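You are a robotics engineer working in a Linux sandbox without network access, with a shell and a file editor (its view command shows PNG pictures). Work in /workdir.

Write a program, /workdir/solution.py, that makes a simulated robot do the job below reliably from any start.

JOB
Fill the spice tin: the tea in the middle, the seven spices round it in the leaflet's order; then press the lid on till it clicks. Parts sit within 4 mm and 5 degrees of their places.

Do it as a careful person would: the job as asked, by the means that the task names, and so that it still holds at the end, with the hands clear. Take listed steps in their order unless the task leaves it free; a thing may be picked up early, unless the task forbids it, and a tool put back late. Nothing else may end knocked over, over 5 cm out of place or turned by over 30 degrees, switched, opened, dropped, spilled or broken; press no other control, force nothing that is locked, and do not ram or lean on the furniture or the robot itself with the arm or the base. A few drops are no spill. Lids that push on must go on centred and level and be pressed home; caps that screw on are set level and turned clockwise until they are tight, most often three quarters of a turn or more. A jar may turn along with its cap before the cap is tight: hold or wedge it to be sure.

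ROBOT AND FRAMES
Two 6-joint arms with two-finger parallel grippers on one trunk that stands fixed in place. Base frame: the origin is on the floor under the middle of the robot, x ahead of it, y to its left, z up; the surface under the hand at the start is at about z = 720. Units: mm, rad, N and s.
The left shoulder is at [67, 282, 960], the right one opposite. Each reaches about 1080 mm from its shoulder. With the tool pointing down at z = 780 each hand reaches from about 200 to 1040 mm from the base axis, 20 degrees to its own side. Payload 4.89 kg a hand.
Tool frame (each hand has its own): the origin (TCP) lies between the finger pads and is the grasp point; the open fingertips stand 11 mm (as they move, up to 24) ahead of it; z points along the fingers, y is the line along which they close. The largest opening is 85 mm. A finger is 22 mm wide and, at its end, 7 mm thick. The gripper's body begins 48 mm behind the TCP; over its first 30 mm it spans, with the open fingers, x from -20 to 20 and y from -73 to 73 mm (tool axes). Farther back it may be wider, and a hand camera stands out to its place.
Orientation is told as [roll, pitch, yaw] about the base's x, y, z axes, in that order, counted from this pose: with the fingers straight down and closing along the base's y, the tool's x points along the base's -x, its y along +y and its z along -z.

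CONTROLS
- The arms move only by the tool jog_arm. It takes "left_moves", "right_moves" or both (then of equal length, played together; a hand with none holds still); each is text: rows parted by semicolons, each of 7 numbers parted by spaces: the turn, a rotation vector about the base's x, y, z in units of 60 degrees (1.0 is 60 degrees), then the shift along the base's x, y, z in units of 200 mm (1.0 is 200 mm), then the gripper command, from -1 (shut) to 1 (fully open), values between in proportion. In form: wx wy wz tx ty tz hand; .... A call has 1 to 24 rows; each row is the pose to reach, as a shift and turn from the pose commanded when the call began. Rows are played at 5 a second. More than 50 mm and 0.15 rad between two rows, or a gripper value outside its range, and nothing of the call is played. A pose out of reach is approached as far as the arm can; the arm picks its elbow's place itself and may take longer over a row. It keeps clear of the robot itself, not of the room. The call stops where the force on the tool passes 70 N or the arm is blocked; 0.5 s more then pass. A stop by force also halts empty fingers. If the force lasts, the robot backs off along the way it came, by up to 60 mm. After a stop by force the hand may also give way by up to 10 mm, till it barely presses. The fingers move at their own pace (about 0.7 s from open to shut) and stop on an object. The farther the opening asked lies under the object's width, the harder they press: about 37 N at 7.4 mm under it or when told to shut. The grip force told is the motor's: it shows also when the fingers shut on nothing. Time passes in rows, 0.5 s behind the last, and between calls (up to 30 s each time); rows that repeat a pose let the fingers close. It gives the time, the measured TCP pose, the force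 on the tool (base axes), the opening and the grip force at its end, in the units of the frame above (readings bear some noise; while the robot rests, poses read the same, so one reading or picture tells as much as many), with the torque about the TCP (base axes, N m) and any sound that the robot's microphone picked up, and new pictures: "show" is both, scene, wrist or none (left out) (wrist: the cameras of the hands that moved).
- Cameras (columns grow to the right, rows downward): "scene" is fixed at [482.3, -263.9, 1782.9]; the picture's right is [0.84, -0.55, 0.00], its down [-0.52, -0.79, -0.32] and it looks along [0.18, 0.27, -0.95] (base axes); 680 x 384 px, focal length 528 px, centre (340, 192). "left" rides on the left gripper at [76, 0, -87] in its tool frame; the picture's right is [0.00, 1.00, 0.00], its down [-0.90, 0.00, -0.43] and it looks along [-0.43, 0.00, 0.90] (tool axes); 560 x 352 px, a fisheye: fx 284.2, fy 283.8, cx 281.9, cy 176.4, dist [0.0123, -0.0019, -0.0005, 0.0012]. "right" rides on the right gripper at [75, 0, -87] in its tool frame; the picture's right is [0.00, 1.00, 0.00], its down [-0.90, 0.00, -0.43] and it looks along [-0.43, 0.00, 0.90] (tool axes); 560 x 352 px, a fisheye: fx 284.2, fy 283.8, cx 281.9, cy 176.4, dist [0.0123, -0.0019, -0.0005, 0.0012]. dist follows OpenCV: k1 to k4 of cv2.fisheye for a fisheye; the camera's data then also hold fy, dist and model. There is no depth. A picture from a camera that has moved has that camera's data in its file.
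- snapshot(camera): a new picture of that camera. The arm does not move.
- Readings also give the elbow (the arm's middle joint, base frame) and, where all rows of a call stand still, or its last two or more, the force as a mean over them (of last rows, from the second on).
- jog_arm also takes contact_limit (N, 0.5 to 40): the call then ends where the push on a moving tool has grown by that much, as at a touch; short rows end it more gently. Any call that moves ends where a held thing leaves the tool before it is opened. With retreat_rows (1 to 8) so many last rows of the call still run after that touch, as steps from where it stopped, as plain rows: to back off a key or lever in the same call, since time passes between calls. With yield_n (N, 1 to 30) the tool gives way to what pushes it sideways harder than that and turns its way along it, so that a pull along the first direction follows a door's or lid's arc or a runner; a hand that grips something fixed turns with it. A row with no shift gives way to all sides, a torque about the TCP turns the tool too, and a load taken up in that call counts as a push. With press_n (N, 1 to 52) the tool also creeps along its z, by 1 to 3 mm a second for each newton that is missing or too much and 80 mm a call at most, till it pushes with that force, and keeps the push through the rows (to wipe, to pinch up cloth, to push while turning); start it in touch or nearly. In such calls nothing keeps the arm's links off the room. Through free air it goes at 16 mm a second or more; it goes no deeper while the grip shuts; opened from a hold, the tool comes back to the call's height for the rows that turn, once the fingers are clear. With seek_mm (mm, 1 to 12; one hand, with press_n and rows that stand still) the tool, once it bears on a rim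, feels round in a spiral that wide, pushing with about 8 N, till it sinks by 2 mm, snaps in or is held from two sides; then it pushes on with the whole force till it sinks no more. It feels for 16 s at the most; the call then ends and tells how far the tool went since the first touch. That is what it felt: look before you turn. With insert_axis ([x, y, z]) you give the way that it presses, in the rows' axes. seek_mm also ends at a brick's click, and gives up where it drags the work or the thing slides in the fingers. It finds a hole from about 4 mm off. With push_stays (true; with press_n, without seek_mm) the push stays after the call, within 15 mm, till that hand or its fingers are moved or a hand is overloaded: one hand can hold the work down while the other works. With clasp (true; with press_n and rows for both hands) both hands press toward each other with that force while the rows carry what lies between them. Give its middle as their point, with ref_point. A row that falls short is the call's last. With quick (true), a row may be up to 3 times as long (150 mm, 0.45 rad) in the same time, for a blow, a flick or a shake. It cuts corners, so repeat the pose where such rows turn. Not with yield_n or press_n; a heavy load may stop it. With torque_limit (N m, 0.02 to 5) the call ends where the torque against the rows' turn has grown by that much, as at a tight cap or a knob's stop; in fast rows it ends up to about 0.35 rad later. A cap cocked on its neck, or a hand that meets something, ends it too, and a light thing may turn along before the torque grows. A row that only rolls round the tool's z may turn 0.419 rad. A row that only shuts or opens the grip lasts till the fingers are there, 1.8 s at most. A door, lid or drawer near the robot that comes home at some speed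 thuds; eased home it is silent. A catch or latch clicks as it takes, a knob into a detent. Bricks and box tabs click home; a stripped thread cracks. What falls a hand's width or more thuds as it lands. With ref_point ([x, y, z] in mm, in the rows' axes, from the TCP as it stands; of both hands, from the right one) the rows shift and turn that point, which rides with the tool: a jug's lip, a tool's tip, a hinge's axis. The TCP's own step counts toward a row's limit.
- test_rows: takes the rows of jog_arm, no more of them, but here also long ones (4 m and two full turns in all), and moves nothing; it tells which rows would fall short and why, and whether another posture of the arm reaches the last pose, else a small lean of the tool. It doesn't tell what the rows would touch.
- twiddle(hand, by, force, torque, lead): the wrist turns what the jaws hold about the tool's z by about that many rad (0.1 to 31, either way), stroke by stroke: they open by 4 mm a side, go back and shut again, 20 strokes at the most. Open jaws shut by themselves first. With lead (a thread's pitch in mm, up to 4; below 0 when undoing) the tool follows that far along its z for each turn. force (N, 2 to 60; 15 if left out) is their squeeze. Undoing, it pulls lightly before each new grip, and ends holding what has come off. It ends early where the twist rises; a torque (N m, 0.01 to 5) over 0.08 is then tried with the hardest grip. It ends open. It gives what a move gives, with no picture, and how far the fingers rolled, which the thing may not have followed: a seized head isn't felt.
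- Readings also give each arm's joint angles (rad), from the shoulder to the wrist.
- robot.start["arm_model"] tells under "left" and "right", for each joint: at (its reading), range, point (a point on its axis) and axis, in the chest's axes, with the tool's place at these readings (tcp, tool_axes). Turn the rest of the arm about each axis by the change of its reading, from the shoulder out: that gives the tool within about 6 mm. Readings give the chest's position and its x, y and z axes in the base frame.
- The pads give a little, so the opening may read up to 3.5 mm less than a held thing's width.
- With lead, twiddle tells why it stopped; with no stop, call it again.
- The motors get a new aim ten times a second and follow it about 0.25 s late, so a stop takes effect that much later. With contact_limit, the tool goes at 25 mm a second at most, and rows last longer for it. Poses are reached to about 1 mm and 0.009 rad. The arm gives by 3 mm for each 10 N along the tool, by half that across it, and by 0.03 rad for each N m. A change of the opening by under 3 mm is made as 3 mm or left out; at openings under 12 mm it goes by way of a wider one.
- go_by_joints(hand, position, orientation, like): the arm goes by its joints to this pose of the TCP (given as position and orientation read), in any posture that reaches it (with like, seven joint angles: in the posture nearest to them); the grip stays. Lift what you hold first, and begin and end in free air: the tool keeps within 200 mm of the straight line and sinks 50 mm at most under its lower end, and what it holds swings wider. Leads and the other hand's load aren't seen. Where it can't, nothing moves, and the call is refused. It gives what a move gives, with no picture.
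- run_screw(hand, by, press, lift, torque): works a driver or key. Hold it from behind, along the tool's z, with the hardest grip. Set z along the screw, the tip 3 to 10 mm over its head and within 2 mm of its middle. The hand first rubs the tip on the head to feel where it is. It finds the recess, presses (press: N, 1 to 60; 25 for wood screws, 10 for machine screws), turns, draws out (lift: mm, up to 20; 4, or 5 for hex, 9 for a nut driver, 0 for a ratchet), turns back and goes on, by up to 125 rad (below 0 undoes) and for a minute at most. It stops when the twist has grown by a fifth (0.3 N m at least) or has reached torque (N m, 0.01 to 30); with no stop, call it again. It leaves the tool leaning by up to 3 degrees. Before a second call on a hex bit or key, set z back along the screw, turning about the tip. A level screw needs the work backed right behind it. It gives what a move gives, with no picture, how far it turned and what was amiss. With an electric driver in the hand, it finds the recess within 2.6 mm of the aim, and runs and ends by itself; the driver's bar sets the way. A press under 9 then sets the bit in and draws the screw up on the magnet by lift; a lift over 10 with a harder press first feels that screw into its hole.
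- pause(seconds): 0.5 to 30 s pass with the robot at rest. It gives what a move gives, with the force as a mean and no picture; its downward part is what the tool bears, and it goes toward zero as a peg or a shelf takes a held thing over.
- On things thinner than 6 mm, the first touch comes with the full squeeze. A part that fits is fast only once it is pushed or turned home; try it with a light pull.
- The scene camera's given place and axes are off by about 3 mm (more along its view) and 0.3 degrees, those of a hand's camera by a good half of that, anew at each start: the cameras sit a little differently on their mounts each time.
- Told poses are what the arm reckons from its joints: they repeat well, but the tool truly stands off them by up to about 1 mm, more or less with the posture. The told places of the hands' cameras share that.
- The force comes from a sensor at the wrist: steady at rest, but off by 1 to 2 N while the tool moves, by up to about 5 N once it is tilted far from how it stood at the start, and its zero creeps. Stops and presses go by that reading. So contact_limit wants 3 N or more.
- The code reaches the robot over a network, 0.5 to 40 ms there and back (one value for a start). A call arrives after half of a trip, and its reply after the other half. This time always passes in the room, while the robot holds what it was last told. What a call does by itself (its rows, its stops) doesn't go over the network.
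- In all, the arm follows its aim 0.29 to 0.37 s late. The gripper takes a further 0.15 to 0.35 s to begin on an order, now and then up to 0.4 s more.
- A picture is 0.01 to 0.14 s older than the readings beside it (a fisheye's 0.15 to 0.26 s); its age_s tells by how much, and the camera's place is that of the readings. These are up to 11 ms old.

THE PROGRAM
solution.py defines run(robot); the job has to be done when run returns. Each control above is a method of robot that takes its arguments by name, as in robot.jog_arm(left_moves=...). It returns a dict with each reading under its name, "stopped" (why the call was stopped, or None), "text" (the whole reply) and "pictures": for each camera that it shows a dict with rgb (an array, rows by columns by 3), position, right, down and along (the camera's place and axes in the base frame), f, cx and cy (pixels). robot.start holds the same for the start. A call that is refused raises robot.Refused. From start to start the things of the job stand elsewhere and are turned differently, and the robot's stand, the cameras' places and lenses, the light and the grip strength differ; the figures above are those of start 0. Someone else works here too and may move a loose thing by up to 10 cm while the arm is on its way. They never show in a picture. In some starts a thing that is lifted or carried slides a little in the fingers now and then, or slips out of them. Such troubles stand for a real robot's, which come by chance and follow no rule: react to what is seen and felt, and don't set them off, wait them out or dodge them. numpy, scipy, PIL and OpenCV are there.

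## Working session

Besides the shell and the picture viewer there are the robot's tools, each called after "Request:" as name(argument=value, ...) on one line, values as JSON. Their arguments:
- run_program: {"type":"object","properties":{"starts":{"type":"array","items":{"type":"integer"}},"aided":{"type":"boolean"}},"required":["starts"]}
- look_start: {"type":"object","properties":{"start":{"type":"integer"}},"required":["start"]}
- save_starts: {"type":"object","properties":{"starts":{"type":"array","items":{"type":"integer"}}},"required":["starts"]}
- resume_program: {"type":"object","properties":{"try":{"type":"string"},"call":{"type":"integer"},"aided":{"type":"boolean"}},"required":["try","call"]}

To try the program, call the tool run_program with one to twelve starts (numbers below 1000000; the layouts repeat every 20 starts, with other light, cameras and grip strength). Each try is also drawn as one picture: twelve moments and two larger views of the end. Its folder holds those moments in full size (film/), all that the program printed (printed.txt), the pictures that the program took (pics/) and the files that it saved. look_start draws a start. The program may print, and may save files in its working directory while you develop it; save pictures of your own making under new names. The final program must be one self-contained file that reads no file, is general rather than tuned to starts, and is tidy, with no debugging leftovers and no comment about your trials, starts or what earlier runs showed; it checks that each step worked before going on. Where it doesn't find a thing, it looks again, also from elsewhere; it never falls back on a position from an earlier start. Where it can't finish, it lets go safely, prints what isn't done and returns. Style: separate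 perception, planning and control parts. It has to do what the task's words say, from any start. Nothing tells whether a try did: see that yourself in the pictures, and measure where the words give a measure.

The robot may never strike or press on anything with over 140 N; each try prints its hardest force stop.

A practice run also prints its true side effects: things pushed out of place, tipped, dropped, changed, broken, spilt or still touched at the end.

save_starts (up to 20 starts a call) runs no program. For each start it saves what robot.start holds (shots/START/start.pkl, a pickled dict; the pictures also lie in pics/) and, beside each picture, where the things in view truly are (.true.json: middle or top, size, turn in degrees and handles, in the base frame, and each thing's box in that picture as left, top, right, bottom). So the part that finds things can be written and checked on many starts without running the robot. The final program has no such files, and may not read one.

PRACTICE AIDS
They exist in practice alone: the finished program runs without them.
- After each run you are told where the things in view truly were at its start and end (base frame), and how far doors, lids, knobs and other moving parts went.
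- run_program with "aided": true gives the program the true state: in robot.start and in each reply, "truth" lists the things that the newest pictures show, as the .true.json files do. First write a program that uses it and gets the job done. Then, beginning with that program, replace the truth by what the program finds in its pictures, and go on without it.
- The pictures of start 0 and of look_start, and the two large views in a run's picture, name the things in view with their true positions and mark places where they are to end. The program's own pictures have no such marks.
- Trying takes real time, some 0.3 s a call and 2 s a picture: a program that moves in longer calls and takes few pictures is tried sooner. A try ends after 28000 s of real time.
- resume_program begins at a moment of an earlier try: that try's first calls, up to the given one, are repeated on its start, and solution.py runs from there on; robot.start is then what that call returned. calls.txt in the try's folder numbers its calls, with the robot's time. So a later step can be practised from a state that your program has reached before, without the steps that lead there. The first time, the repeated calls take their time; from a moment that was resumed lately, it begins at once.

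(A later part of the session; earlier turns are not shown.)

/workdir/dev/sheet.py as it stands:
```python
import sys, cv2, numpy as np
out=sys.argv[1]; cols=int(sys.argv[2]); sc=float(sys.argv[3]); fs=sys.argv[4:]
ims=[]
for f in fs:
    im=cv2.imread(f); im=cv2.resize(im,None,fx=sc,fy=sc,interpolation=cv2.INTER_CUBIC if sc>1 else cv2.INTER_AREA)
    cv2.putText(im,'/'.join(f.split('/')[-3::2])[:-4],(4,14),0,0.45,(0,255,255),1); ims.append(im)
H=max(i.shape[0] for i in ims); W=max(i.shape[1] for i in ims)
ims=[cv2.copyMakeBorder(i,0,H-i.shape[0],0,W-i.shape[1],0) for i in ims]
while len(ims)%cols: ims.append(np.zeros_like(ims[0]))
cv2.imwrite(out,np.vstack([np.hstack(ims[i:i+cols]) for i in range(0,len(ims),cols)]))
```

Request:
run_program(starts=[1,2,3,4,5,6], aided=true)

```text
start 1: the program ran to its end; ended at 287 s after 142 calls; force stops 0; side effects: none; picture: runs/020_start1/film.png
truly, at the start (base frame, mm): spice tin middle [844.0, 42.0, 743.0], turned -142.0 degrees; turmeric pot middle [608.0, 260.0, 745.0], turned -47.0 degrees; cardamom pot middle [700.0, 160.0, 745.0], turned 3.0 degrees; saffron pot middle [618.0, 131.0, 745.0], turned 53.0 degrees; ginger pot middle [526.0, 231.0, 745.0], turned 103.0 degrees; pepper pot middle [572.0, 181.0, 745.0], turned 153.0 degrees; rose petal pot middle [562.0, 310.0, 745.0], turned -157.0 degrees; cinnamon pot middle [654.0, 210.0, 745.0], turned -107.0 degrees; tea leaf pot middle [954.0, -134.0, 745.0], turned -63.0 degrees; window lid middle [1040.0, -247.0, 744.0], turned -53.0 degrees; mug middle [729.0, 422.0, 844.0], turned -69.0 degrees; mug middle [783.0, 466.0, 844.0], turned -83.0 degrees; paper napkin middle [655.0, 512.0, 812.0], its own corners [[559.0, 512.0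, 837.0], [653.0, 414.0, 834.0], [759.0, 520.0, 808.0], [663.0, 616.0, 808.0]], 100% lying open; paper napkin middle [654.0, 513.0, 810.0], its own corners [[558.0, 512.0, 835.0], [652.0, 414.0, 832.0], [758.0, 521.0, 807.0], [662.0, 617.0, 807.0]], 98% lying open; paper napkin middle [655.0, 512.0, 809.0], its own corners [[558.0, 511.0, 833.0], [653.0, 414.0, 831.0], [759.0, 520.0, 806.0], [663.0, 616.0, 806.0]], 100% lying open; paper napkin middle [654.0, 513.0, 808.0], its own corners [[558.0, 511.0, 832.0], [652.0, 414.0, 829.0], [758.0, 521.0, 805.0], [662.0, 617.0, 805.0]], 97% lying open
truly, at the end (base frame, mm): spice tin middle [845.0, 41.0, 743.0], turned -142.0 degrees; turmeric pot middle [804.0, 1.0, 743.0], turned -55.0 degrees; cardamom pot middle [850.0, -15.0, 743.0], turned 44.0 degrees; saffron pot middle [892.0, 11.0, 743.0], turned -2.0 degrees; ginger pot middle [898.0, 60.0, 743.0], turned 82.0 degrees; pepper pot middle [863.0, 95.0, 743.0], turned 152.0 degrees; rose petal pot middle [815.0, 89.0, 743.0], turned -102.0 degrees; cinnamon pot middle [788.0, 48.0, 743.0], turned -150.0 degrees; tea leaf pot middle [845.0, 41.0, 743.0], turned -50.0 degrees; window lid middle [845.0, 41.0, 776.0], turned -38.0 degrees; spice tin leaflet middle [1021.0, 202.0, 853.0], turned -45.0 degrees; spice tray middle [601.0, 208.0, 729.0], turned -47.0 degrees; lid tray middle [1014.0, -213.0, 729.0], turned -53.0 degrees
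3,0.9,-0.6]
the cardamom is in
DBG pick turmeric err[-1.1,1.6,-0.6] 1.0 1.0 [189. 151.  48.] head 44 lean 0.0 58.0
DBG hold turmeric err[-0.8,2.6,-2.0] [-0.8  1.   1.4] -0.7 0.4 1.0 0.7 46.8
DBG tin [-0.8  0.2  0. ] 3 [0.4 0.1 0. ] err[-1.1,1.1,-0.6]
DBG lower turmeric sink 14.1 short -0.3 head 44 [ 0.4  0.1 -0.3]
DBG seated turmeric [ 0.   -0.38  0.  ] 1.0 1.0 err[-0.3,1.2,-0.6] tin err[-0.2,1.1,-0.6]
the turmeric is in
DBG pick cinnamon err[-1.3,1.6,-0.6] 1.0 1.0 [152.  95.  58.] head 44 lean 0.0 65.0
DBG hold cinnamon err[0.3,1.7,-1.3] [-0.   1.   0.6] 0.3 0.3 1.0 0.68 46.5
DBG tin [-0.5  0.4  0. ] 4 [0.4 0.3 0. ] err[-0.6,1.5,-0.6]
DBG lower cinnamon sink 13.4 short 0.5 head 4 [-0.2  0.3  0.5]
DBG seated cinnamon [ 0.01 -0.56  0.  ] 1.0 1.0 err[-0.3,1.1,-0.6] tin err[-0.4,1.0,-0.6]
the cinnamon is in
DBG pick rose err[-1.0,1.9,-0.6] 1.0 1.0 [172. 113. 140.] head 44 lean 5.0 65.0
DBG hold rose err[-0.5,1.6,-1.3] [ 0.1 -0.   0.2] 0.1 0.2 1.0 0.7 46.8
DBG tin [-0.2  0.2  0. ] 7 [0.2 0.3 0. ] err[-0.6,1.3,-0.6]
DBG lower rose sink 16.9 short 0.4 head 104 [-0.1 -0.5  0.4]
DBG seated rose [-0.15 -0.43  0.  ] 1.0 1.0 err[-0.2,1.5,-0.6] tin err[-0.2,1.2,-0.6]
the rose is in
DBG pick pepper err[-0.5,1.7,-0.6] 1.0 1.0 [39. 40. 41.] head 44 lean 15.0 65.0
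DBG hold pepper err[0.2,3.1,-1.5] [-0.4  0.5  0.9] -0.6 -0.0 0.99 0.69 46.8
DBG tin [0.  0.5 0. ] 7 [0.3 0.3 0. ] err[-0.2,1.7,-0.6]
DBG lower pepper sink 16.5 short -0.1 head 44 [-0.5  0.4 -0.1]
DBG seated pepper [-0.69 -0.    0.  ] 1.0 1.0 err[-0.4,1.3,-0.6] tin err[-0.4,1.2,-0.6]
the pepper is in
DBG ring {'tea': [0.2, -0.4], 'ginger': [0.5, -0.1], 'saffron': [-0.7, -0.0], 'cardamom': [-0.4, 0.3], 'turmeric': [-0.3, -0.1], 'cinnamon': [-0.0, -0.3], 'rose': [-0.1, -0.4], 'pepper': [-0.6, -0.0]}
DBG pick lid err[-0.1,2.4,-0.6] 1.0 0.86 [187. 173. 139.] head 29 lean 22.5 45.6
DBG hold lid err[0.0,2.7,-0.5] [-0.5  0.9 -0. ] -0.1 0.2 0.93 0.67 27.6
DBG tin [0.3 0.3 0. ] 6 [0.3 0.3 0. ] err[-0.1,1.5,-0.6]
DBG lower lid sink 0.0 short 0.6 head 44 [ 0.2 -0.1  0.6]
DBG heard snap
DBG lid [ 0.48 -1.11  0.  ] 0.95 err[0.4,1.3,-1.6]
DBG press 2.0 3.6 [ 0.  -0.4  1.2]
DBG press 4.0 6.8 [ 0.  -0.4  1.2]
DBG press 6.0 10.2 [ 0.  -0.3  1.2]
DBG press 8.0 13.4 [ 0.  -0.3  1.2]
DBG press 10.0 16.8 [ 0.1 -0.3  1.1]
DBG press 12.0 20.0 [ 0.1 -0.3  1.1]
DBG press 14.0 23.2 [ 0.2 -0.2  1.1]
DBG press 16.0 26.3 [ 0.2 -0.2  1.1]
DBG lid [ 0.52 -0.49  0.  ] 0.95 err[-0.6,2.0,-1.6]
done: the tin is filled and its lid has clicked home

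start 2: the program ran to its end; ended at 368 s after 148 calls; force stops 0; side effects: none; picture: runs/020_start2/film.png
truly, at the start (base frame, mm): spice tin middle [652.0, -67.0, 743.0], turned 35.0 degrees; turmeric pot middle [439.0, 152.0, 745.0], turned -46.0 degrees; cardamom pot middle [534.0, 55.0, 745.0], turned 4.0 degrees; saffron pot middle [453.0, 23.0, 745.0], turned 54.0 degrees; ginger pot middle [358.0, 120.0, 745.0], turned 104.0 degrees; pepper pot middle [406.0, 72.0, 745.0], turned 154.0 degrees; rose petal pot middle [392.0, 200.0, 745.0], turned -156.0 degrees; cinnamon pot middle [487.0, 103.0, 745.0], turned -106.0 degrees; tea leaf pot middle [754.0, -233.0, 745.0], turned -54.0 degrees; window lid middle [857.0, -331.0, 744.0], turned -44.0 degrees; mug middle [606.0, 359.0, 844.0], turned -83.0 degrees; mug middle [553.0, 316.0, 844.0], turned -69.0 degrees; tea cup middle [665.0, 427.0, 836.0], turned -52.0 degrees; tea cup middle [724.0, 474.0, 836.0], turned -47.0 degrees; serving tray middle [601.0, 460.0, 820.0], turned -45.0 degrees; spice tin leaflet middle [853.0, 105.0, 853.0], turned -51.0 degrees
truly, at the end (base frame, mm): spice tin middle [653.0, -67.0, 743.0], turned 35.0 degrees; turmeric pot middle [439.0, 152.0, 745.0], turned -46.0 degrees; cardamom pot middle [560.0, -6.0, 754.0], turned 33.0 degrees; saffron pot middle [698.0, -102.0, 743.0], turned -17.0 degrees; ginger pot middle [708.0, -53.0, 743.0], turned 80.0 degrees; pepper pot middle [406.0, 72.0, 745.0], turned 154.0 degrees; rose petal pot middle [392.0, 200.0, 745.0], turned -156.0 degrees; cinnamon pot middle [487.0, 103.0, 745.0], turned -106.0 degrees; tea leaf pot middle [653.0, -68.0, 743.0], turned -54.0 degrees; window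 lid middle [857.0, -331.0, 744.0], turned -44.0 degrees; lid tray middle [827.0, -302.0, 729.0], turned -44.0 degrees; peanut packet middle [629.0, 573.0, 848.0], turned -46.0 degrees; mixture packet middle [574.0, 533.0, 828.0], turned -137.0 degrees
DBG mount [0.42 0.01 4.13] [-0.08 -0.01  0.14] 764.13 0.078 28
the leaflet's order, clockwise: ginger, saffron, cardamom, turmeric, cinnamon, rose, pepper
DBG pick tea err[0.3,-0.2,0.1] 1.0 1.0 [63. 49. 41.] head 39 lean 0.0 76.0
DBG hold tea err[0.8,0.0,-0.8] [-0.6  0.2  0.8] 0.0 0.2 0.98 0.68 58.0
DBG tin [-0.1 -0.5  0. ] 1 [0. 0. 0.] err[0.3,-0.3,0.1]
DBG lower tea sink 0.0 short -0.4 head 39 [ 0.2 -0.6 -0.4]
DBG seated tea [ 0.11 -0.61  0.  ] 1.0 1.0 err[-0.5,0.2,0.1] tin err[0.4,-0.1,0.1]
the tea is in
DBG pick ginger err[0.0,0.4,0.1] 0.97 0.97 [188. 177. 141.] head 39 lean 0.0 58.0
setback: the arm was stopped (stopped in row 4 (right hand): the held thing left the tool)
DBG pick ginger err[0.2,0.5,0.1] 0.99 0.99 [181. 171. 136.] head 39 lean 0.0 53.0
DBG hold ginger err[-0.4,0.5,-0.4] [0.3 0.2 0.7] -0.1 -0.1 1.0 0.7 46.8
DBG tin [0.5 0.4 0. ] 2 [0.  0.2 0. ] err[0.7,0.2,0.1]
DBG lower ginger sink 0.0 short -0.8 head 14 [ 0.5  0.4 -0.8]
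DBG seated ginger [0.54 0.43 0.  ] 1.0 1.0 err[-0.1,-0.3,0.1] tin err[0.6,-0.2,0.1]
the ginger is in
DBG pick saffron err[-0.0,0.1,0.1] 1.0 1.0 [128.  44.  38.] head 39 lean 0.0 58.0
DBG hold saffron err[0.2,0.1,-1.3] [-0.5 -0.2  1.2] 0.1 -0.5 1.0 0.71 46.8
DBG tin [-0.  -0.1  0. ] 3 [0.2 0.5 0. ] err[0.6,-0.3,0.1]
DBG lower saffron sink 13.5 short -0.0 head -31 [ 0.6 -0.  -0. ]
DBG seated saffron [0.3  0.02 0.  ] 1.0 1.0 err[-0.5,0.9,0.1] tin err[0.5,0.1,0.1]
the saffron is in
DBG pick cardamom err[-0.0,-0.4,0.1] 1.0 1.0 [102. 124.  63.] head 39 lean 0.0 58.0
setback: the arm was stopped (stopped in row 5 (right hand): the held thing left the tool)
the cardamom is not where it was; looking for it
setback: the cardamom is nowhere to be seen
the cardamom is not where it was; looking for it
setback: the cardamom is nowhere to be seen
the cardamom is not where it was; looking for it
setback: the cardamom is nowhere to be seen
the cardamom is not where it was; looking for it
setback: the cardamom is nowhere to be seen
the cardamom is not where it was; looking for it
setback: the cardamom is nowhere to be seen
not done: too many setbacks

start 3: the program ran to its end; ended at 313 s after 153 calls; force stops 0; side effects: none; picture: runs/020_start3/film.png
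truly, at the start (base frame, mm): spice tin middle [665.0, -47.0, 743.0], turned -48.0 degrees; turmeric pot middle [458.0, 186.0, 745.0], turned -32.0 degrees; cardamom pot middle [573.0, 113.0, 745.0], turned 18.0 degrees; saffron pot middle [502.0, 64.0, 745.0], turned 68.0 degrees; ginger pot middle [386.0, 136.0, 745.0], turned 118.0 degrees; pepper pot middle [444.0, 100.0, 745.0], turned 168.0 degrees; rose petal pot middle [400.0, 222.0, 745.0], turned -142.0 degrees; cinnamon pot middle [515.0, 150.0, 745.0], turned -92.0 degrees; tea leaf pot middle [797.0, -197.0, 745.0], turned -53.0 degrees; window lid middle [902.0, -293.0, 744.0], turned -43.0 degrees; mug middle [642.0, 395.0, 844.0], turned -83.0 degrees; mug middle [588.0, 351.0, 844.0], turned -69.0 degrees; tea cup middle [701.0, 462.0, 836.0], turned -52.0 degrees; tea cup middle [759.0, 510.0, 836.0], turned -47.0 degrees; serving tray middle [636.0, 495.0, 820.0], turned -45.0 degrees; low stool middle [648.0, 514.0, 760.0], turned -52.0 degrees
truly, at the end (base frame, mm): spice tin middle [665.0, -46.0, 743.0], turned -48.0 degrees; turmeric pot middle [625.0, -87.0, 743.0], turned -36.0 degrees; cardamom pot middle [672.0, -102.0, 743.0], turned 63.0 degrees; saffron pot middle [714.0, -77.0, 743.0], turned 1.0 degrees; ginger pot middle [718.0, -27.0, 743.0], turned 93.0 degrees; pepper pot middle [684.0, 7.0, 743.0], turned -173.0 degrees; rose petal pot middle [635.0, 2.0, 743.0], turned -74.0 degrees; cinnamon pot middle [609.0, -41.0, 743.0], turned -135.0 degrees; tea leaf pot middle [665.0, -47.0, 743.0], turned -53.0 degrees; window lid middle [666.0, -47.0, 776.0], turned -40.0 degrees; spice tin leaflet middle [884.0, 148.0, 853.0], turned -45.0 degrees; spice tray middle [465.0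, 134.0, 729.0], turned -32.0 degrees; lid tray middle [871.0, -265.0, 729.0], turned -43.0 degrees
urmeric err[-0.8,0.4,-0.8] [-0.4  0.1  0.5] -0.4 0.4 0.96 0.67 46.3
DBG tin [-0.1 -0.4  0. ] 3 [0.6 0.2 0. ] err[-1.2,-0.4,0.1]
DBG lower turmeric sink 14.0 short 0.1 head 45 [-0.2  0.2  0.1]
DBG seated turmeric [-0.56  0.09  0.  ] 1.0 1.0 err[-1.0,-0.2,0.1] tin err[-1.0,-0.1,0.1]
the turmeric is in
DBG pick cinnamon err[-1.1,-0.6,0.1] 1.0 1.0 [184. 106.  58.] head 45 lean 0.0 65.0
DBG hold cinnamon err[-0.1,0.5,-1.0] [-0.7 -0.1  7.4] -0.1 0.2 1.0 0.72 46.3
DBG tin [-0.6  0.2  0. ] 5 [0.4 0.3 0. ] err[-1.6,0.1,0.1]
DBG lower cinnamon sink 7.3 short 0.3 head 0 [-0.3  0.   0.3]
DBG seated cinnamon [0.12 0.03 0.  ] 1.0 1.0 err[-1.0,0.1,0.1] tin err[-1.1,0.2,0.1]
the cinnamon is in
DBG pick rose err[-1.5,-0.7,0.1] 0.96 0.96 [207. 126. 142.] head 45 lean 0.0 65.0
setback: the arm was stopped (stopped in row 4 (right hand): the held thing left the tool)
DBG pick rose err[-1.8,-0.7,0.1] 0.96 0.96 [200. 122. 137.] head 45 lean 0.0 65.0
DBG hold rose err[-1.9,-0.0,-0.6] [-1.4  0.8  0.6] 0.2 0.5 0.99 0.69 46.3
DBG tin [-0.1  0.2  0. ] 7 [0.4 0.6 0. ] err[-1.2,0.3,0.1]
DBG lower rose sink 15.2 short -0.0 head 115 [ 0.1  0.4 -0. ]
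DBG seated rose [0.11 0.98 0.  ] 1.0 1.0 err[-0.6,-0.5,0.1] tin err[-1.3,0.1,0.1]
the rose is in
DBG pick pepper err[-1.3,-0.5,0.1] 0.98 0.98 [40. 36. 33.] head 45 lean 0.0 65.0
DBG hold pepper err[-1.0,1.0,-0.7] [-0.7  0.7  1.3] 0.0 0.2 1.0 0.7 46.8
DBG tin [-0.1  0.2  0. ] 8 [0.1 0.2 0. ] err[-1.4,0.3,0.1]
DBG lower pepper sink 14.0 short 0.4 head 65 [ 0.3 -0.2  0.4]
DBG seated pepper [ 0.11 -0.03  0.  ] 1.0 1.0 err[-0.8,-0.6,0.1] tin err[-1.1,0.2,0.1]
the pepper is in
DBG ring {'tea': [-0.2, -0.3], 'ginger': [-0.9, 0.0], 'saffron': [0.4, -0.1], 'cardamom': [0.1, 0.7], 'turmeric': [-0.3, -0.0], 'cinnamon': [0.1, -0.1], 'rose': [-0.1, 0.9], 'pepper': [0.1, -0.0]}
DBG pick lid err[-1.1,0.1,0.1] 0.98 0.82 [216. 177. 126.] head 45 lean 0.0 45.6
DBG hold lid err[-0.8,0.4,-1.0] [-0.   0.3  1. ] -0.5 0.3 0.95 0.59 28.0
DBG tin [ 0.  -0.1  0. ] 6 [0.1 0.1 0. ] err[-1.1,0.1,0.1]
DBG lower lid sink 0.0 short -0.0 head 45 [ 0.3  0.4 -0. ]
DBG heard snap
DBG lid [0.65 0.07 0.  ] 0.97 err[-0.4,0.2,-0.9]
DBG press 2.0 4.1 [ 0.2  0.1 -0.3]
DBG press 4.0 8.3 [ 0.3  0.2 -0.4]
DBG press 6.0 12.6 [ 0.3  0.2 -0.4]
DBG press 8.0 16.7 [ 0.4  0.2 -0.4]
DBG press 10.0 20.5 [ 0.3  0.3 -0.4]
DBG press 12.0 24.5 [ 0.4  0.3 -0.4]
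DBG press 14.0 28.8 [ 0.4  0.4 -0.5]
DBG lid [0.97 0.37 0.  ] 0.97 err[-1.1,0.5,-0.9]
done: the tin is filled and its lid has clicked home

start 4: the program ran to its end; ended at 282 s after 134 calls; force stops 0; side effects: none; picture: runs/020_start4/film.png
truly, at the start (base frame, mm): spice tin middle [688.0, -116.0, 743.0], turned 39.0 degrees; turmeric pot middle [523.0, 146.0, 745.0], turned -45.0 degrees; cardamom pot middle [619.0, 50.0, 745.0], turned 5.0 degrees; saffron pot middle [539.0, 18.0, 745.0], turned 55.0 degrees; ginger pot middle [442.0, 114.0, 745.0], turned 105.0 degrees; pepper pot middle [490.0, 66.0, 745.0], turned 155.0 degrees; rose petal pot middle [475.0, 194.0, 745.0], turned -155.0 degrees; cinnamon pot middle [571.0, 98.0, 745.0], turned -105.0 degrees; tea leaf pot middle [830.0, -241.0, 745.0], turned -60.0 degrees; window lid middle [923.0, -349.0, 744.0], turned -50.0 degrees; mug middle [623.0, 316.0, 844.0], turned -69.0 degrees; mug middle [677.0, 359.0, 844.0], turned -83.0 degrees; tea cup middle [736.0, 427.0, 836.0], turned -52.0 degrees; paper napkin middle [549.0, 406.0, 812.0], its own corners [[453.0, 405.0, 837.0], [547.0, 307.0, 834.0], [653.0, 414.0, 808.0], [557.0, 510.0, 808.0]], 100% lying open; paper napkin middle [549.0, 406.0, 810.0], its own corners [[452.0, 406.0, 835.0], [546.0, 308.0, 832.0], [652.0, 414.0, 807.0], [556.0, 510.0, 807.0]], 98% lying open; paper napkin middle [549.0, 406.0, 809.0], its own corners [[452.0, 405.0, 833.0], [547.0, 307.0, 831.0], [653.0, 414.0, 806.0], [557.0, 510.0, 806.0]], 100% lying open
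truly, at the end (base frame, mm): spice tin middle [689.0, -116.0, 743.0], turned 39.0 degrees; turmeric pot middle [648.0, -155.0, 743.0], turned -43.0 degrees; cardamom pot middle [694.0, -173.0, 743.0], turned 50.0 degrees; saffron pot middle [736.0, -148.0, 743.0], turned -14.0 degrees; ginger pot middle [743.0, -99.0, 743.0], turned 85.0 degrees; pepper pot middle [710.0, -63.0, 743.0], turned 180.0 degrees; rose petal pot middle [661.0, -67.0, 743.0], turned -77.0 degrees; cinnamon pot middle [633.0, -108.0, 743.0], turned -151.0 degrees; tea leaf pot middle [689.0, -116.0, 743.0], turned -59.0 degrees; window lid middle [689.0, -116.0, 775.0], turned -50.0 degrees; spice tin leaflet middle [921.0, 101.0, 853.0], turned -46.0 degrees; spice tray middle [519.0, 94.0, 729.0], turned -45.0 degrees; lid tray middle [895.0, -317.0, 729.0], turned -50.0 degrees
damom [ 0.31 -0.37  0.  ] 1.0 1.0 err[0.3,-0.9,0.3] tin err[0.3,-1.4,0.3]
the cardamom is in
DBG pick turmeric err[-0.3,-0.7,0.3] 1.0 1.0 [224. 163.  46.] head 42 lean 0.0 58.0
DBG hold turmeric err[0.5,-0.2,-0.5] [-0.4 -0.6  1.6] -0.5 0.2 1.0 0.71 46.8
DBG tin [-0.6  0.1  0. ] 3 [0.5 0.4 0. ] err[-0.3,-1.3,0.3]
DBG lower turmeric sink 13.6 short 0.1 head 42 [ 0.1 -0.1  0.1]
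DBG seated turmeric [ 0.03 -0.16  0.  ] 1.0 1.0 err[0.6,-1.1,0.3] tin err[0.4,-1.3,0.3]
the turmeric is in
DBG pick cinnamon err[0.2,-0.6,0.3] 1.0 1.0 [191. 110.  61.] head 42 lean 0.0 65.0
DBG hold cinnamon err[0.6,-1.4,-0.6] [-0.6 -1.   1. ] -0.2 -0.0 0.99 0.69 46.8
DBG tin [-0.4  0.4  0. ] 3 [0.7 0.2 0. ] err[0.0,-0.8,0.3]
DBG lower cinnamon sink 13.9 short 0.4 head -3 [0.2 0.  0.4]
DBG seated cinnamon [0.7  0.57 0.  ] 1.0 1.0 err[0.2,-0.7,0.3] tin err[0.2,-1.1,0.3]
the cinnamon is in
DBG pick rose err[-0.4,-0.7,0.3] 0.99 0.99 [193. 116. 132.] head 42 lean 0.0 65.0
DBG hold rose err[0.2,-0.2,-1.4] [-0.6 -0.2  1.4] -0.6 -0.0 1.0 0.69 46.8
DBG tin [0.3 0.3 0. ] 7 [0.5 0.2 0. ] err[0.5,-0.7,0.3]
DBG lower rose sink 13.4 short 0.1 head 112 [-0.1  0.1  0.1]
DBG seated rose [0.58 0.6  0.  ] 1.0 1.0 err[0.6,-1.1,0.3] tin err[0.6,-1.2,0.3]
the rose is in
DBG pick pepper err[0.6,-1.3,0.3] 1.0 1.0 [40. 37. 34.] head 42 lean 0.0 65.0
DBG hold pepper err[-0.1,-0.3,-1.3] [-0.7 -0.3  1.3] -0.2 0.2 0.99 0.69 46.8
DBG tin [-0.   0.5  0. ] 8 [0.2 0.3 0. ] err[0.5,-0.7,0.3]
DBG lower pepper sink 14.0 short -0.2 head 62 [ 0.1  0.2 -0.2]
DBG seated pepper [0.43 0.12 0.  ] 1.0 1.0 err[0.2,-1.5,0.3] tin err[0.5,-1.2,0.3]
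the pepper is in
DBG ring {'tea': [-0.2, 0.3], 'ginger': [0.6, 0.1], 'saffron': [0.7, -0.0], 'cardamom': [0.5, -0.4], 'turmeric': [0.2, -0.4], 'cinnamon': [0.7, 0.2], 'rose': [0.3, 0.4], 'pepper': [0.4, 0.1]}
DBG pick lid err[-0.4,-0.8,0.3] 0.99 0.81 [189. 155. 110.] head 42 lean 0.0 45.6
DBG hold lid err[0.2,-1.0,-1.4] [ 0.1 -0.5  0.9] -1.1 0.0 0.95 0.54 28.0
DBG tin [-0.2 -0.1  0. ] 6 [0.2 0.1 0. ] err[0.3,-1.3,0.3]
DBG lower lid sink 0.0 short -0.4 head 42 [ 0.2 -0.1 -0.4]
DBG lid [0.69 0.14 0.  ] 1.0 err[-0.0,-1.1,-0.7]
DBG press 2.0 4.1 [ 0.3  0.  -0.2]
DBG press 4.0 8.4 [ 0.4  0.1 -0.3]
DBG press 6.0 12.7 [ 0.5  0.2 -0.4]
DBG press 8.0 17.0 [ 0.7  0.3 -0.5]
DBG heard snap
DBG press 10.0 19.7 [ 0.3 -0.1 -1.4]
DBG press 12.0 23.8 [ 0.4  0.  -1.5]
DBG press 14.0 27.9 [ 0.5  0.  -1.5]
DBG lid [0.21 0.42 0.  ] 0.99 err[-0.5,-0.9,0.3]
done: the tin is filled and its lid has clicked home

start 5: the program ran to its end; ended at 311 s after 150 calls; force stops 0; side effects: none; picture: runs/020_start5/film.png
truly, at the start (base frame, mm): spice tin middle [786.0, -32.0, 743.0], turned -69.0 degrees; turmeric pot middle [555.0, 207.0, 745.0], turned -47.0 degrees; cardamom pot middle [647.0, 108.0, 745.0], turned 3.0 degrees; saffron pot middle [566.0, 78.0, 745.0], turned 53.0 degrees; ginger pot middle [473.0, 178.0, 745.0], turned 103.0 degrees; pepper pot middle [519.0, 128.0, 745.0], turned 153.0 degrees; rose petal pot middle [509.0, 257.0, 745.0], turned -157.0 degrees; cinnamon pot middle [601.0, 158.0, 745.0], turned -107.0 degrees; tea leaf pot middle [860.0, -234.0, 745.0], turned -53.0 degrees; window lid middle [964.0, -331.0, 744.0], turned -43.0 degrees; mug middle [659.0, 351.0, 844.0], turned -69.0 degrees; mug middle [712.0, 395.0,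 844.0], turned -83.0 degrees; tea cup middle [772.0, 462.0, 836.0], turned -52.0 degrees; paper napkin middle [585.0, 441.0, 812.0], its own corners [[488.0, 441.0, 837.0], [582.0, 343.0, 834.0], [688.0, 449.0, 808.0], [592.0, 545.0, 808.0]], 100% lying open; paper napkin middle [584.0, 442.0, 808.0], its own corners [[487.0, 440.0, 832.0], [582.0, 343.0, 829.0], [688.0, 450.0, 805.0], [591.0, 546.0, 805.0]], 97% lying open; serving tray middle [707.0, 495.0, 820.0], turned -45.0 degrees
truly, at the end (base frame, mm): spice tin middle [787.0, -32.0, 743.0], turned -69.0 degrees; turmeric pot middle [744.0, -70.0, 743.0], turned -4.0 degrees; cardamom pot middle [789.0, -89.0, 743.0], turned 47.0 degrees; saffron pot middle [832.0, -66.0, 743.0], turned -20.0 degrees; ginger pot middle [841.0, -17.0, 743.0], turned 79.0 degrees; pepper pot middle [809.0, 20.0, 743.0], turned 177.0 degrees; rose petal pot middle [760.0, 18.0, 743.0], turned -92.0 degrees; cinnamon pot middle [731.0, -22.0, 743.0], turned -156.0 degrees; tea leaf pot middle [787.0, -33.0, 743.0], turned -53.0 degrees; window lid middle [787.0, -33.0, 776.0], turned -43.0 degrees; spice tin leaflet middle [953.0, 137.0, 853.0], turned -49.0 degrees; spice tray middle [549.0, 155.0, 729.0], turned -47.0 degrees; lid tray middle [933.0, -303.0, 729.0], turned -43.0 degrees
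e arm was stopped (stopped in row 4 (right hand): the held thing left the tool)
DBG pick turmeric err[-0.5,-0.4,-0.4] 1.0 1.0 [246. 185.  56.] head 1 lean 0.0 58.0
DBG hold turmeric err[-0.9,-1.3,-1.0] [ 1.  -0.1  0.5] 0.2 0.2 0.95 0.66 46.3
DBG tin [-0.2 -0.6  0. ] 3 [0.3 0.3 0. ] err[-0.6,-1.4,-0.4]
DBG lower turmeric sink 13.0 short -0.2 head 41 [-0.2 -0.  -0.2]
DBG seated turmeric [-0.36 -0.52  0.  ] 1.0 1.0 err[-0.3,-0.5,-0.4] tin err[-0.4,-1.1,-0.4]
the turmeric is in
DBG pick cinnamon err[-0.2,-1.0,-0.4] 1.0 1.0 [183. 108.  62.] head 41 lean 0.0 65.0
DBG hold cinnamon err[-0.1,-0.6,-1.4] [-0.6 -0.5  0.6] 0.0 -0.2 1.0 0.71 46.8
DBG tin [-0.1  0.2  0. ] 4 [0.3 0.3 0. ] err[-0.5,-0.9,-0.4]
DBG lower cinnamon sink 14.6 short -0.1 head -4 [ 0.   0.2 -0.1]
DBG seated cinnamon [0.39 0.23 0.  ] 1.0 1.0 err[-0.5,-0.9,-0.4] tin err[-0.5,-1.3,-0.4]
the cinnamon is in
DBG pick rose err[-1.0,-0.3,-0.4] 1.0 1.0 [207. 128. 150.] head 41 lean 0.0 65.0
DBG hold rose err[-0.5,-0.3,-0.8] [-0.4  0.8  0.4] -0.3 0.1 1.0 0.69 46.8
DBG tin [0.3 0.1 0. ] 7 [0.2 0.2 0. ] err[-0.2,-1.2,-0.4]
DBG lower rose sink 14.5 short -0.1 head 106 [-0.1 -0.2 -0.1]
DBG seated rose [0.3 0.2 0. ] 1.0 1.0 err[-0.6,-1.0,-0.4] tin err[-0.4,-0.9,-0.4]
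the rose is in
DBG pick pepper err[-0.2,-0.6,-0.4] 1.0 1.0 [44. 42. 40.] head 41 lean 0.0 65.0
DBG hold pepper err[-0.3,0.0,-1.2] [-1.4  0.3  1. ] 0.1 -0.0 0.96 0.68 46.8
DBG tin [ 0.3 -0.1  0. ] 8 [0.1 0.1 0. ] err[-0.1,-1.0,-0.4]
DBG lower pepper sink 14.6 short 0.2 head 61 [-0.3  0.7  0.2]
DBG seated pepper [0.11 0.61 0.  ] 1.0 1.0 err[-1.1,-0.7,-0.4] tin err[-0.6,-1.0,-0.4]
the pepper is in
DBG ring {'tea': [0.1, -0.2], 'ginger': [0.1, 0.2], 'saffron': [0.1, -0.0], 'cardamom': [-0.1, 0.0], 'turmeric': [-0.4, -0.5], 'cinnamon': [0.3, 0.1], 'rose': [0.2, 0.0], 'pepper': [0.1, 0.6]}
DBG pick lid err[-0.7,-1.1,-0.4] 1.0 0.84 [202. 170. 125.] head 41 lean 2.5 45.6
DBG hold lid err[-0.3,-0.7,-1.0] [-0.1 -0.1 -0.3] -0.0 -0.1 0.93 0.57 27.6
DBG tin [ 0.2 -0.2  0. ] 6 [0.1 0.1 0. ] err[-0.4,-1.3,-0.4]
DBG lower lid sink 0.0 short 0.9 head 41 [ 0.3 -0.1  0.9]
DBG heard snap
DBG lid [ 0.37 -0.2   0.  ] 0.95 err[0.0,-0.4,-1.4]
DBG press 2.0 3.4 [0.2 0.2 0.4]
DBG press 4.0 7.1 [0.2 0.3 0.4]
DBG press 6.0 10.7 [0.2 0.3 0.4]
DBG press 8.0 14.4 [0.2 0.3 0.4]
DBG press 10.0 18.2 [0.3 0.3 0.3]
DBG press 12.0 21.9 [0.4 0.4 0.3]
DBG press 14.0 25.6 [0.5 0.4 0.3]
DBG lid [0.87 0.28 0.  ] 0.96 err[-0.5,0.0,-1.4]
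done: the tin is filled and its lid has clicked home

start 6: the program ran to its end; ended at 279 s after 139 calls; force stops 0; side effects: none; picture: runs/020_start6/film.png
truly, at the start (base frame, mm): spice tin middle [724.0, 38.0, 743.0], turned -142.0 degrees; turmeric pot middle [480.0, 279.0, 745.0], turned -45.0 degrees; cardamom pot middle [576.0, 183.0, 745.0], turned 5.0 degrees; saffron pot middle [496.0, 150.0, 745.0], turned 55.0 degrees; ginger pot middle [399.0, 246.0, 745.0], turned 105.0 degrees; pepper pot middle [448.0, 198.0, 745.0], turned 155.0 degrees; rose petal pot middle [432.0, 327.0, 745.0], turned -155.0 degrees; cinnamon pot middle [528.0, 231.0, 745.0], turned -105.0 degrees; tea leaf pot middle [799.0, -152.0, 745.0], turned -49.0 degrees; window lid middle [909.0, -242.0, 744.0], turned -39.0 degrees; mug middle [588.0, 422.0, 844.0], turned -69.0 degrees; mug middle [642.0, 465.0, 844.0], turned -83.0 degrees; paper napkin middle [514.0, 512.0, 812.0], its own corners [[417.0, 511.0, 837.0], [512.0, 414.0, 834.0], [618.0, 520.0, 808.0], [521.0, 616.0, 808.0]], 100% lying open; paper napkin middle [513.0, 513.0, 810.0], its own corners [[417.0, 512.0, 835.0], [511.0, 414.0, 832.0], [617.0, 520.0, 807.0], [521.0, 616.0, 807.0]], 98% lying open; paper napkin middle [514.0, 512.0, 809.0], its own corners [[417.0, 511.0, 833.0], [511.0, 413.0, 831.0], [618.0, 520.0, 806.0], [521.0, 616.0, 806.0]], 100% lying open; paper napkin middle [513.0, 512.0, 808.0], its own corners [[416.0, 511.0, 832.0], [511.0, 414.0, 829.0], [617.0, 521.0, 805.0], [520.0, 616.0, 805.0]], 97% lying open
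truly, at the end (base frame, mm): spice tin middle [724.0, 38.0, 743.0], turned -142.0 degrees; turmeric pot middle [683.0, -1.0, 743.0], turned -45.0 degrees; cardamom pot middle [730.0, -18.0, 743.0], turned 49.0 degrees; saffron pot middle [771.0, 8.0, 743.0], turned -12.0 degrees; ginger pot middle [778.0, 57.0, 743.0], turned 80.0 degrees; pepper pot middle [743.0, 91.0, 743.0], turned -179.0 degrees; rose petal pot middle [694.0, 87.0, 743.0], turned -86.0 degrees; cinnamon pot middle [668.0, 45.0, 743.0], turned -154.0 degrees; tea leaf pot middle [724.0, 38.0, 743.0], turned -49.0 degrees; window lid middle [724.0, 38.0, 776.0], turned -39.0 degrees; spice tin leaflet middle [884.0, 219.0, 853.0], turned -45.0 degrees; lid tray middle [876.0, -216.0, 729.0], turned -39.0 degrees; spice tray middle [476.0, 227.0, 729.0], turned -45.0 degrees; mug middle [588.0, 422.0, 844.0], turned -69.0 degrees; paper napkin middle [514.0, 512.0, 812.0], its own corners [[417.0, 511.0, 837.0], [512.0, 414.0, 834.0], [618.0, 520.0, 808.0], [521.0, 616.0, 808.0]], 100% lying open; paper napkin middle [513.0, 513.0, 810.0], its own corners [[417.0, 512.0, 835.0], [511.0, 414.0, 832.0], [617.0, 520.0, 807.0], [521.0, 616.0, 807.0]], 98% lying open
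2] tin err[-0.0,-0.8,0.2]
the cardamom is in
DBG pick turmeric err[0.1,-0.7,0.2] 0.99 0.99 [201. 147.  43.] head 44 lean 0.0 58.0
DBG hold turmeric err[0.3,-0.5,-0.5] [-0.2 -0.8  0.8] -0.4 0.4 0.97 0.68 46.8
DBG tin [-0.2 -0.1  0. ] 3 [0.4 0.4 0. ] err[-0.3,-0.9,0.2]
DBG lower turmeric sink 13.8 short 0.2 head 44 [-0.1 -0.1  0.2]
DBG seated turmeric [-0.54  0.35  0.  ] 1.0 1.0 err[0.1,-0.6,0.2] tin err[-0.2,-0.4,0.2]
the turmeric is in
DBG pick cinnamon err[-0.1,-0.6,0.2] 1.0 1.0 [199. 114.  67.] head 44 lean 0.0 65.0
DBG hold cinnamon err[0.4,-0.4,-0.8] [-0.9 -0.6  0.9] -0.3 -0.7 1.0 0.71 46.8
DBG tin [-0.6 -0.   0. ] 4 [0.2 0.2 0. ] err[-0.8,-0.4,0.2]
DBG lower cinnamon sink 14.5 short 0.2 head -1 [ 0.3 -0.2  0.2]
DBG seated cinnamon [-0.1  0.3  0. ] 1.0 1.0 err[-0.0,-0.5,0.2] tin err[-0.1,-0.7,0.2]
the cinnamon is in
DBG pick rose err[-0.1,-0.7,0.2] 0.98 0.98 [187. 111. 132.] head 44 lean 0.0 65.0
DBG hold rose err[-0.2,-0.3,0.4] [-0.1  0.1  0.3] 0.2 0.3 1.0 0.7 46.8
DBG tin [-0.1  0.4  0. ] 7 [0.3 0.2 0. ] err[-0.1,-0.3,0.2]
DBG lower rose sink 14.2 short 0.1 head 114 [-0.2  0.5  0.1]
DBG seated rose [-0.11  0.89  0.  ] 1.0 1.0 err[0.2,-0.5,0.2] tin err[-0.3,-0.4,0.2]
the rose is in
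the pepper is not where it was; looking for it
DBG pick pepper err[-0.1,-0.6,0.2] 1.0 1.0 [41. 38. 36.] head 44 lean 0.0 65.0
DBG hold pepper err[0.5,0.3,-1.1] [-1.  -0.2  1.2] -0.1 -0.1 0.99 0.69 46.5
DBG tin [0.2 0.1 0. ] 8 [0.2 0.1 0. ] err[-0.1,-0.3,0.2]
DBG lower pepper sink 14.1 short 0.4 head 64 [-0.1  0.1  0.4]
DBG seated pepper [-0.12 -0.21  0.  ] 1.0 1.0 err[-0.1,-0.7,0.2] tin err[-0.2,-0.4,0.2]
the pepper is in
DBG ring {'tea': [0.3, -0.3], 'ginger': [0.2, 0.3], 'saffron': [-0.4, 0.7], 'cardamom': [0.1, 0.2], 'turmeric': [-0.4, 0.1], 'cinnamon': [-0.1, 0.2], 'rose': [-0.3, 0.9], 'pepper': [-0.1, -0.2]}
DBG pick lid err[-0.1,-0.4,0.2] 0.99 0.83 [190. 157. 115.] head 44 lean 0.0 45.6
DBG hold lid err[0.2,-1.0,-0.6] [ 0.  -0.6 -0.2] 0.1 -0.0 0.94 0.58 27.5
DBG tin [ 0.1 -0.4  0. ] 6 [0.1 0.1 0. ] err[-0.0,-0.8,0.2]
DBG lower lid sink 0.0 short 0.6 head 44 [-0.1  0.   0.6]
DBG heard snap
DBG lid [-0.53  0.18  0.  ] 0.98 err[0.4,-0.6,-0.8]
DBG press 2.0 4.3 [0.2 0.4 0.3]
DBG press 4.0 8.0 [0.2 0.4 0.3]
DBG press 6.0 11.7 [0.2 0.4 0.3]
DBG press 8.0 15.6 [0.3 0.5 0.3]
DBG press 10.0 19.2 [0.3 0.5 0.3]
DBG press 12.0 23.0 [0.4 0.6 0.2]
DBG press 14.0 26.3 [0.4 0.6 0.2]
DBG lid [0.05 0.42 0.  ] 0.98 err[0.0,-0.4,-0.8]
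done: the tin is filled and its lid has clicked home
```

View /workdir/runs/020_start2/film.png

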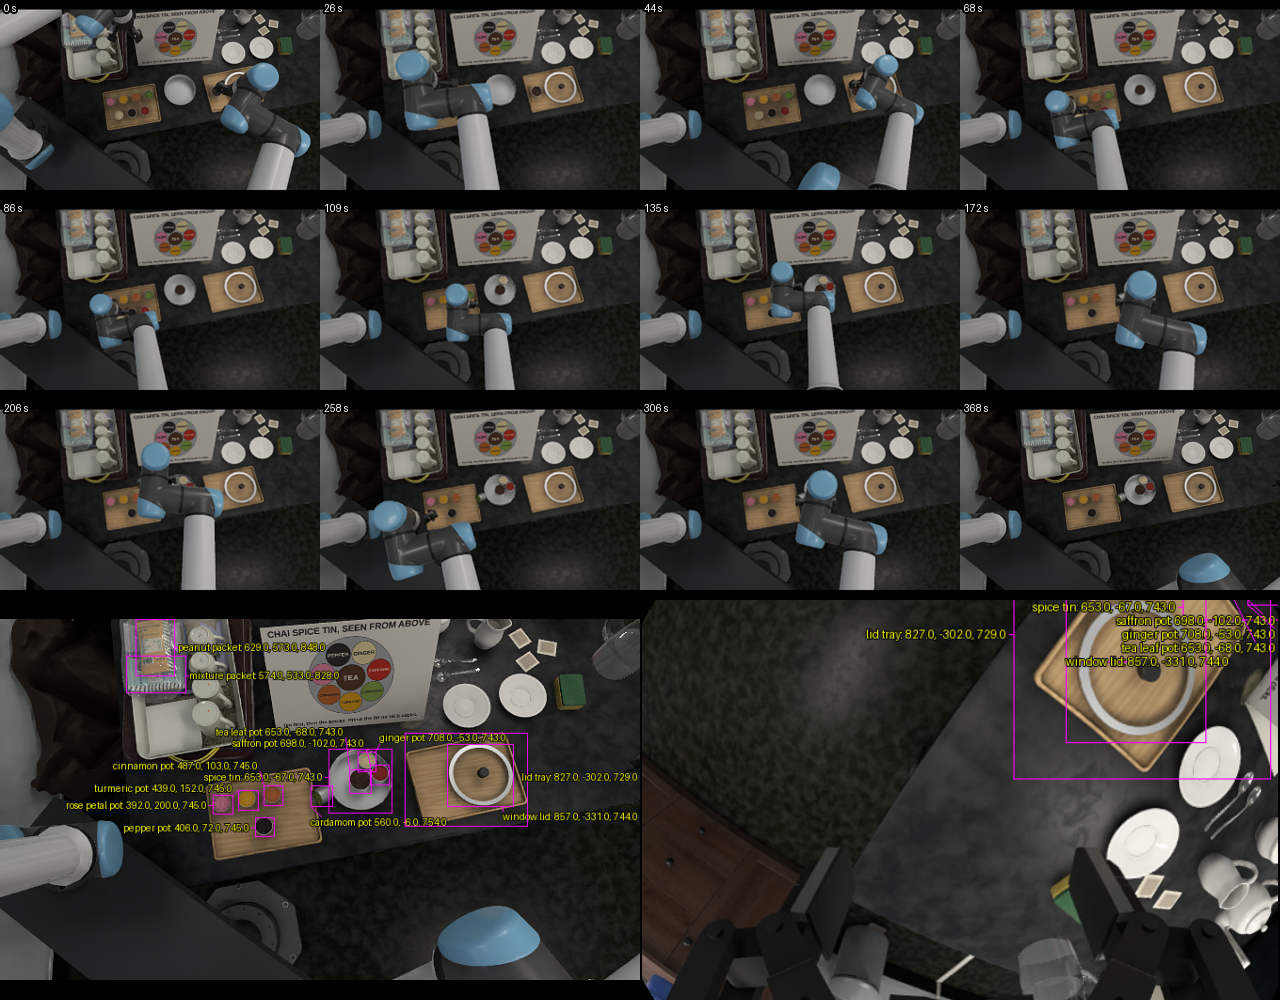

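```bash
cd /workdir && ls runs/020_start2 runs/020_start2/pics | head -120; cut -c1-260 runs/020_start2/calls.txt | sed -n 20,75p
```

```text
runs/020_start2:
calls.txt
film
film.png
pics
printed.txt
solution.py

runs/020_start2/pics:
000_left.json
000_left.png
000_right.json
000_right.png
000_scene.json
000_scene.png
004_right.json
004_right.png
006_right.json
006_right.png
007_right.json
007_right.png
009_right.json
009_right.png
010_right.json
010_right.png
012_right.json
012_right.png
016_right.json
016_right.png
018_right.json
018_right.png
019_right.json
019_right.png
020_right.json
020_right.png
022_right.json
022_right.png
023_right.json
023_right.png
025_right.json
025_right.png
031_right.json
031_right.png
038_right.json
038_right.png
039_right.json
039_right.png
041_right.json
041_right.png
048_right.json
048_right.png
050_right.json
050_right.png
051_right.json
051_right.png
058_right.json
058_right.png
065_right.json
065_right.png
066_right.json
066_right.png
068_right.json
068_right.png
074_right.json
074_right.png
080_right.json
080_right.png
081_right.json
081_right.png
083_right.json
083_right.png
089_right.json
089_right.png
091_right.json
091_right.png
092_right.json
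092_right.png
095_right.json
095_right.png
096_right.json
096_right.png
097_right.json
097_right.png
098_right.json
098_right.png
100_right.json
100_right.png
101_right.json
101_right.png
102_right.json
102_right.png
104_right.json
104_right.png
105_right.json
105_right.png
106_right.json
106_right.png
107_right.json
107_right.png
110_right.json
110_right.png
111_right.json
111_right.png
113_right.json
113_right.png
115_right.json
115_right.png
116_right.json
116_right.png
117_right.json
117_right.png
118_right.json
118_right.png
120_right.json
120_right.png
121_right.json
121_right.png
122_right.json
122_right.png
123_right.json
20 49.7 s jog_arm
21 51.6 s jog_arm
22 53.1 s jog_arm
23 55.8 s jog_arm
24 57.0 s jog_arm
25 61.0 s jog_arm
26 62.6 s jog_arm
27 63.7 s jog_arm
28 65.4 s jog_arm
29 68.3 s jog_arm
30 70.2 s jog_arm
31 71.1 s jog_arm
32 73.8 s jog_arm
33 75.7 s jog_arm
34 77.2 s jog_arm
35 78.1 s jog_arm
36 81.0 s jog_arm
37 83.9 s jog_arm
38 85.5 s jog_arm
39 86.4 s jog_arm
40 89.1 s jog_arm
41 91.5 s jog_arm
42 93.0 s jog_arm
43 97.1 s jog_arm
44 98.3 s jog_arm
45 102.2 s jog_arm
46 103.9 s jog_arm
47 105.0 s jog_arm
48 107.1 s jog_arm
49 109.4 s jog_arm
50 111.4 s jog_arm
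51 112.3 s jog_arm
52 115.0 s jog_arm
53 117.4 s jog_arm
54 118.8 s jog_arm
55 122.2 s jog_arm
56 123.4 s jog_arm
57 126.7 s jog_arm
58 128.4 s jog_arm
59 129.5 s jog_arm
60 132.8 s jog_arm
61 134.9 s jog_arm
62 136.8 s jog_arm
63 137.7 s jog_arm
64 140.4 s jog_arm
65 142.8 s jog_arm
66 144.2 s jog_arm
67 145.9 s jog_arm
68 146.8 s jog_arm
69 148.8 s jog_arm
70 151.0 s jog_arm
71 152.6 s jog_arm
72 154.1 s jog_arm
73 156.1 s jog_arm
74 158.9 s jog_arm
75 161.6 s jog_arm
```

```bash
cd /workdir && export OMP_NUM_THREADS=1 OPENBLAS_NUM_THREADS=1 && sed -n 75,100p runs/020_start2/calls.txt | tr '\n' ';'; python dev/sheet.py /tmp/s.png 2 1.2 runs/020_start2/pics/{083,089,091,092}_right.png; cat dev/lib.py; cat runs/020_start2/pics/089_right.json; ls runs/020_start2/film
```

```text
75 161.6 s jog_arm;76 164.8 s jog_arm;77 169.0 s jog_arm;78 171.8 s jog_arm;79 174.6 s jog_arm;80 177.4 s jog_arm;81 180.3 s jog_arm;82 183.1 s jog_arm;83 187.5 s jog_arm;84 189.4 s jog_arm;85 193.4 s jog_arm;86 195.4 s jog_arm;87 197.0 s jog_arm;88 198.5 s jog_arm;89 200.5 s jog_arm;90 203.4 s jog_arm;91 206.0 s jog_arm;92 209.2 s jog_arm;93 213.5 s jog_arm;94 216.3 s jog_arm;95 219.2 s jog_arm;96 222.0 s jog_arm;97 224.8 s jog_arm;98 227.7 s jog_arm;99 232.1 s jog_arm;100 234.0 s jog_arm;import sys, json, glob, pickle, os
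exec(''.join(open(f).read() for f in sorted(glob.glob('/workdir/src/[0-9]_*.py'))))
np.set_printoptions(suppress=True,precision=2,linewidth=200)
R0 = np.diag([-1.0, 1.0, -1.0])
TN={'spice tin':'tin','tea leaf pot':'tea','window lid':'lid','rose petal pot':'rose',**{s+' pot':s for s in SPICES}}
CAM_T=np.array([[0,1,0],[-0.9021,0,-0.4315],[-0.4315,0,0.9021]])
def load(p,opening=85.,mount=np.zeros(6)):
    d=json.load(open(p+'.json')); d['rgb']=cv2.imread(p+'.png')[...,::-1].copy()
    A=np.array([d['right'],d['down'],d['along']]); tool=A.T@CAM_T
    tcp=np.array(d['position'])-tool@[75,0,-87]
    return View(d,tcp,tool,opening,mount)
def truth(s):
    T={}
    for c in ('scene','left','right'):
        for x in json.load(open(f'/workdir/shots/{s%20}/pics/000_{c}.true.json'))['things']:
            if x['name'] in TN: T[TN[x['name']]]=np.array(x['centre'])
    return T
def draw(view,circles,sc=1):
    im=view.rgb.astype(np.uint8).copy(); im[view.free==0]=im[view.free==0]//2+np.array([0,0,70],np.uint8)
    im=cv2.resize(im,None,fx=sc,fy=sc,interpolation=cv2.INTER_CUBIC)
    for n,c in circles.items():
        if c is None: continue
        for u in view.project(view.origin+100*c.rays@view.axes): cv2.circle(im,tuple(np.round((u+.5)*sc-.5).astype(int)),0,(255,0,255),-1)
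        cv2.putText(im,str(n)[:4],tuple(np.round(view.project(c.centre)*sc).astype(int)),0,.4,(0,255,255))
    return im[...,::-1]
def sheet(ims,cols,out='/workdir/dev/a.png'):
    ims=list(ims)
    while len(ims)%cols: ims.append(np.zeros_like(ims[0]))
    cv2.imwrite(out,np.vstack([np.hstack(ims[i:i+cols]) for i in range(0,len(ims),cols)]))
import re
def mount_of(run):
    l=[x for x in open(run+'/printed.txt') if 'DBG mount' in x][0]
    v=[float(x) for x in re.findall(r'-?\d+\.\d*',l)]
    return np.r_[v[:3],np.radians(v[3:6])],v[6]
{"position": [574.3, -120.2, 917.1], "right": [-0.9143, 0.4051, 0.0015], "down": [0.3657, 0.8237, 0.4333], "along": [0.1743, 0.3967, -0.9013], "f": 284.2, "cx": 281.9, "cy": 176.4, "fy": 283.8, "dist": [0.0123, -0.0019, -0.0005, 0.0012], "model": "fisheye", "age_s": 0.179}00_0s.png
01_26s.png
02_44s.png
03_68s.png
04_86s.png
05_109s.png
06_135s.png
07_172s.png
08_206s.png
09_258s.png
10_306s.png
11_368s.png
```

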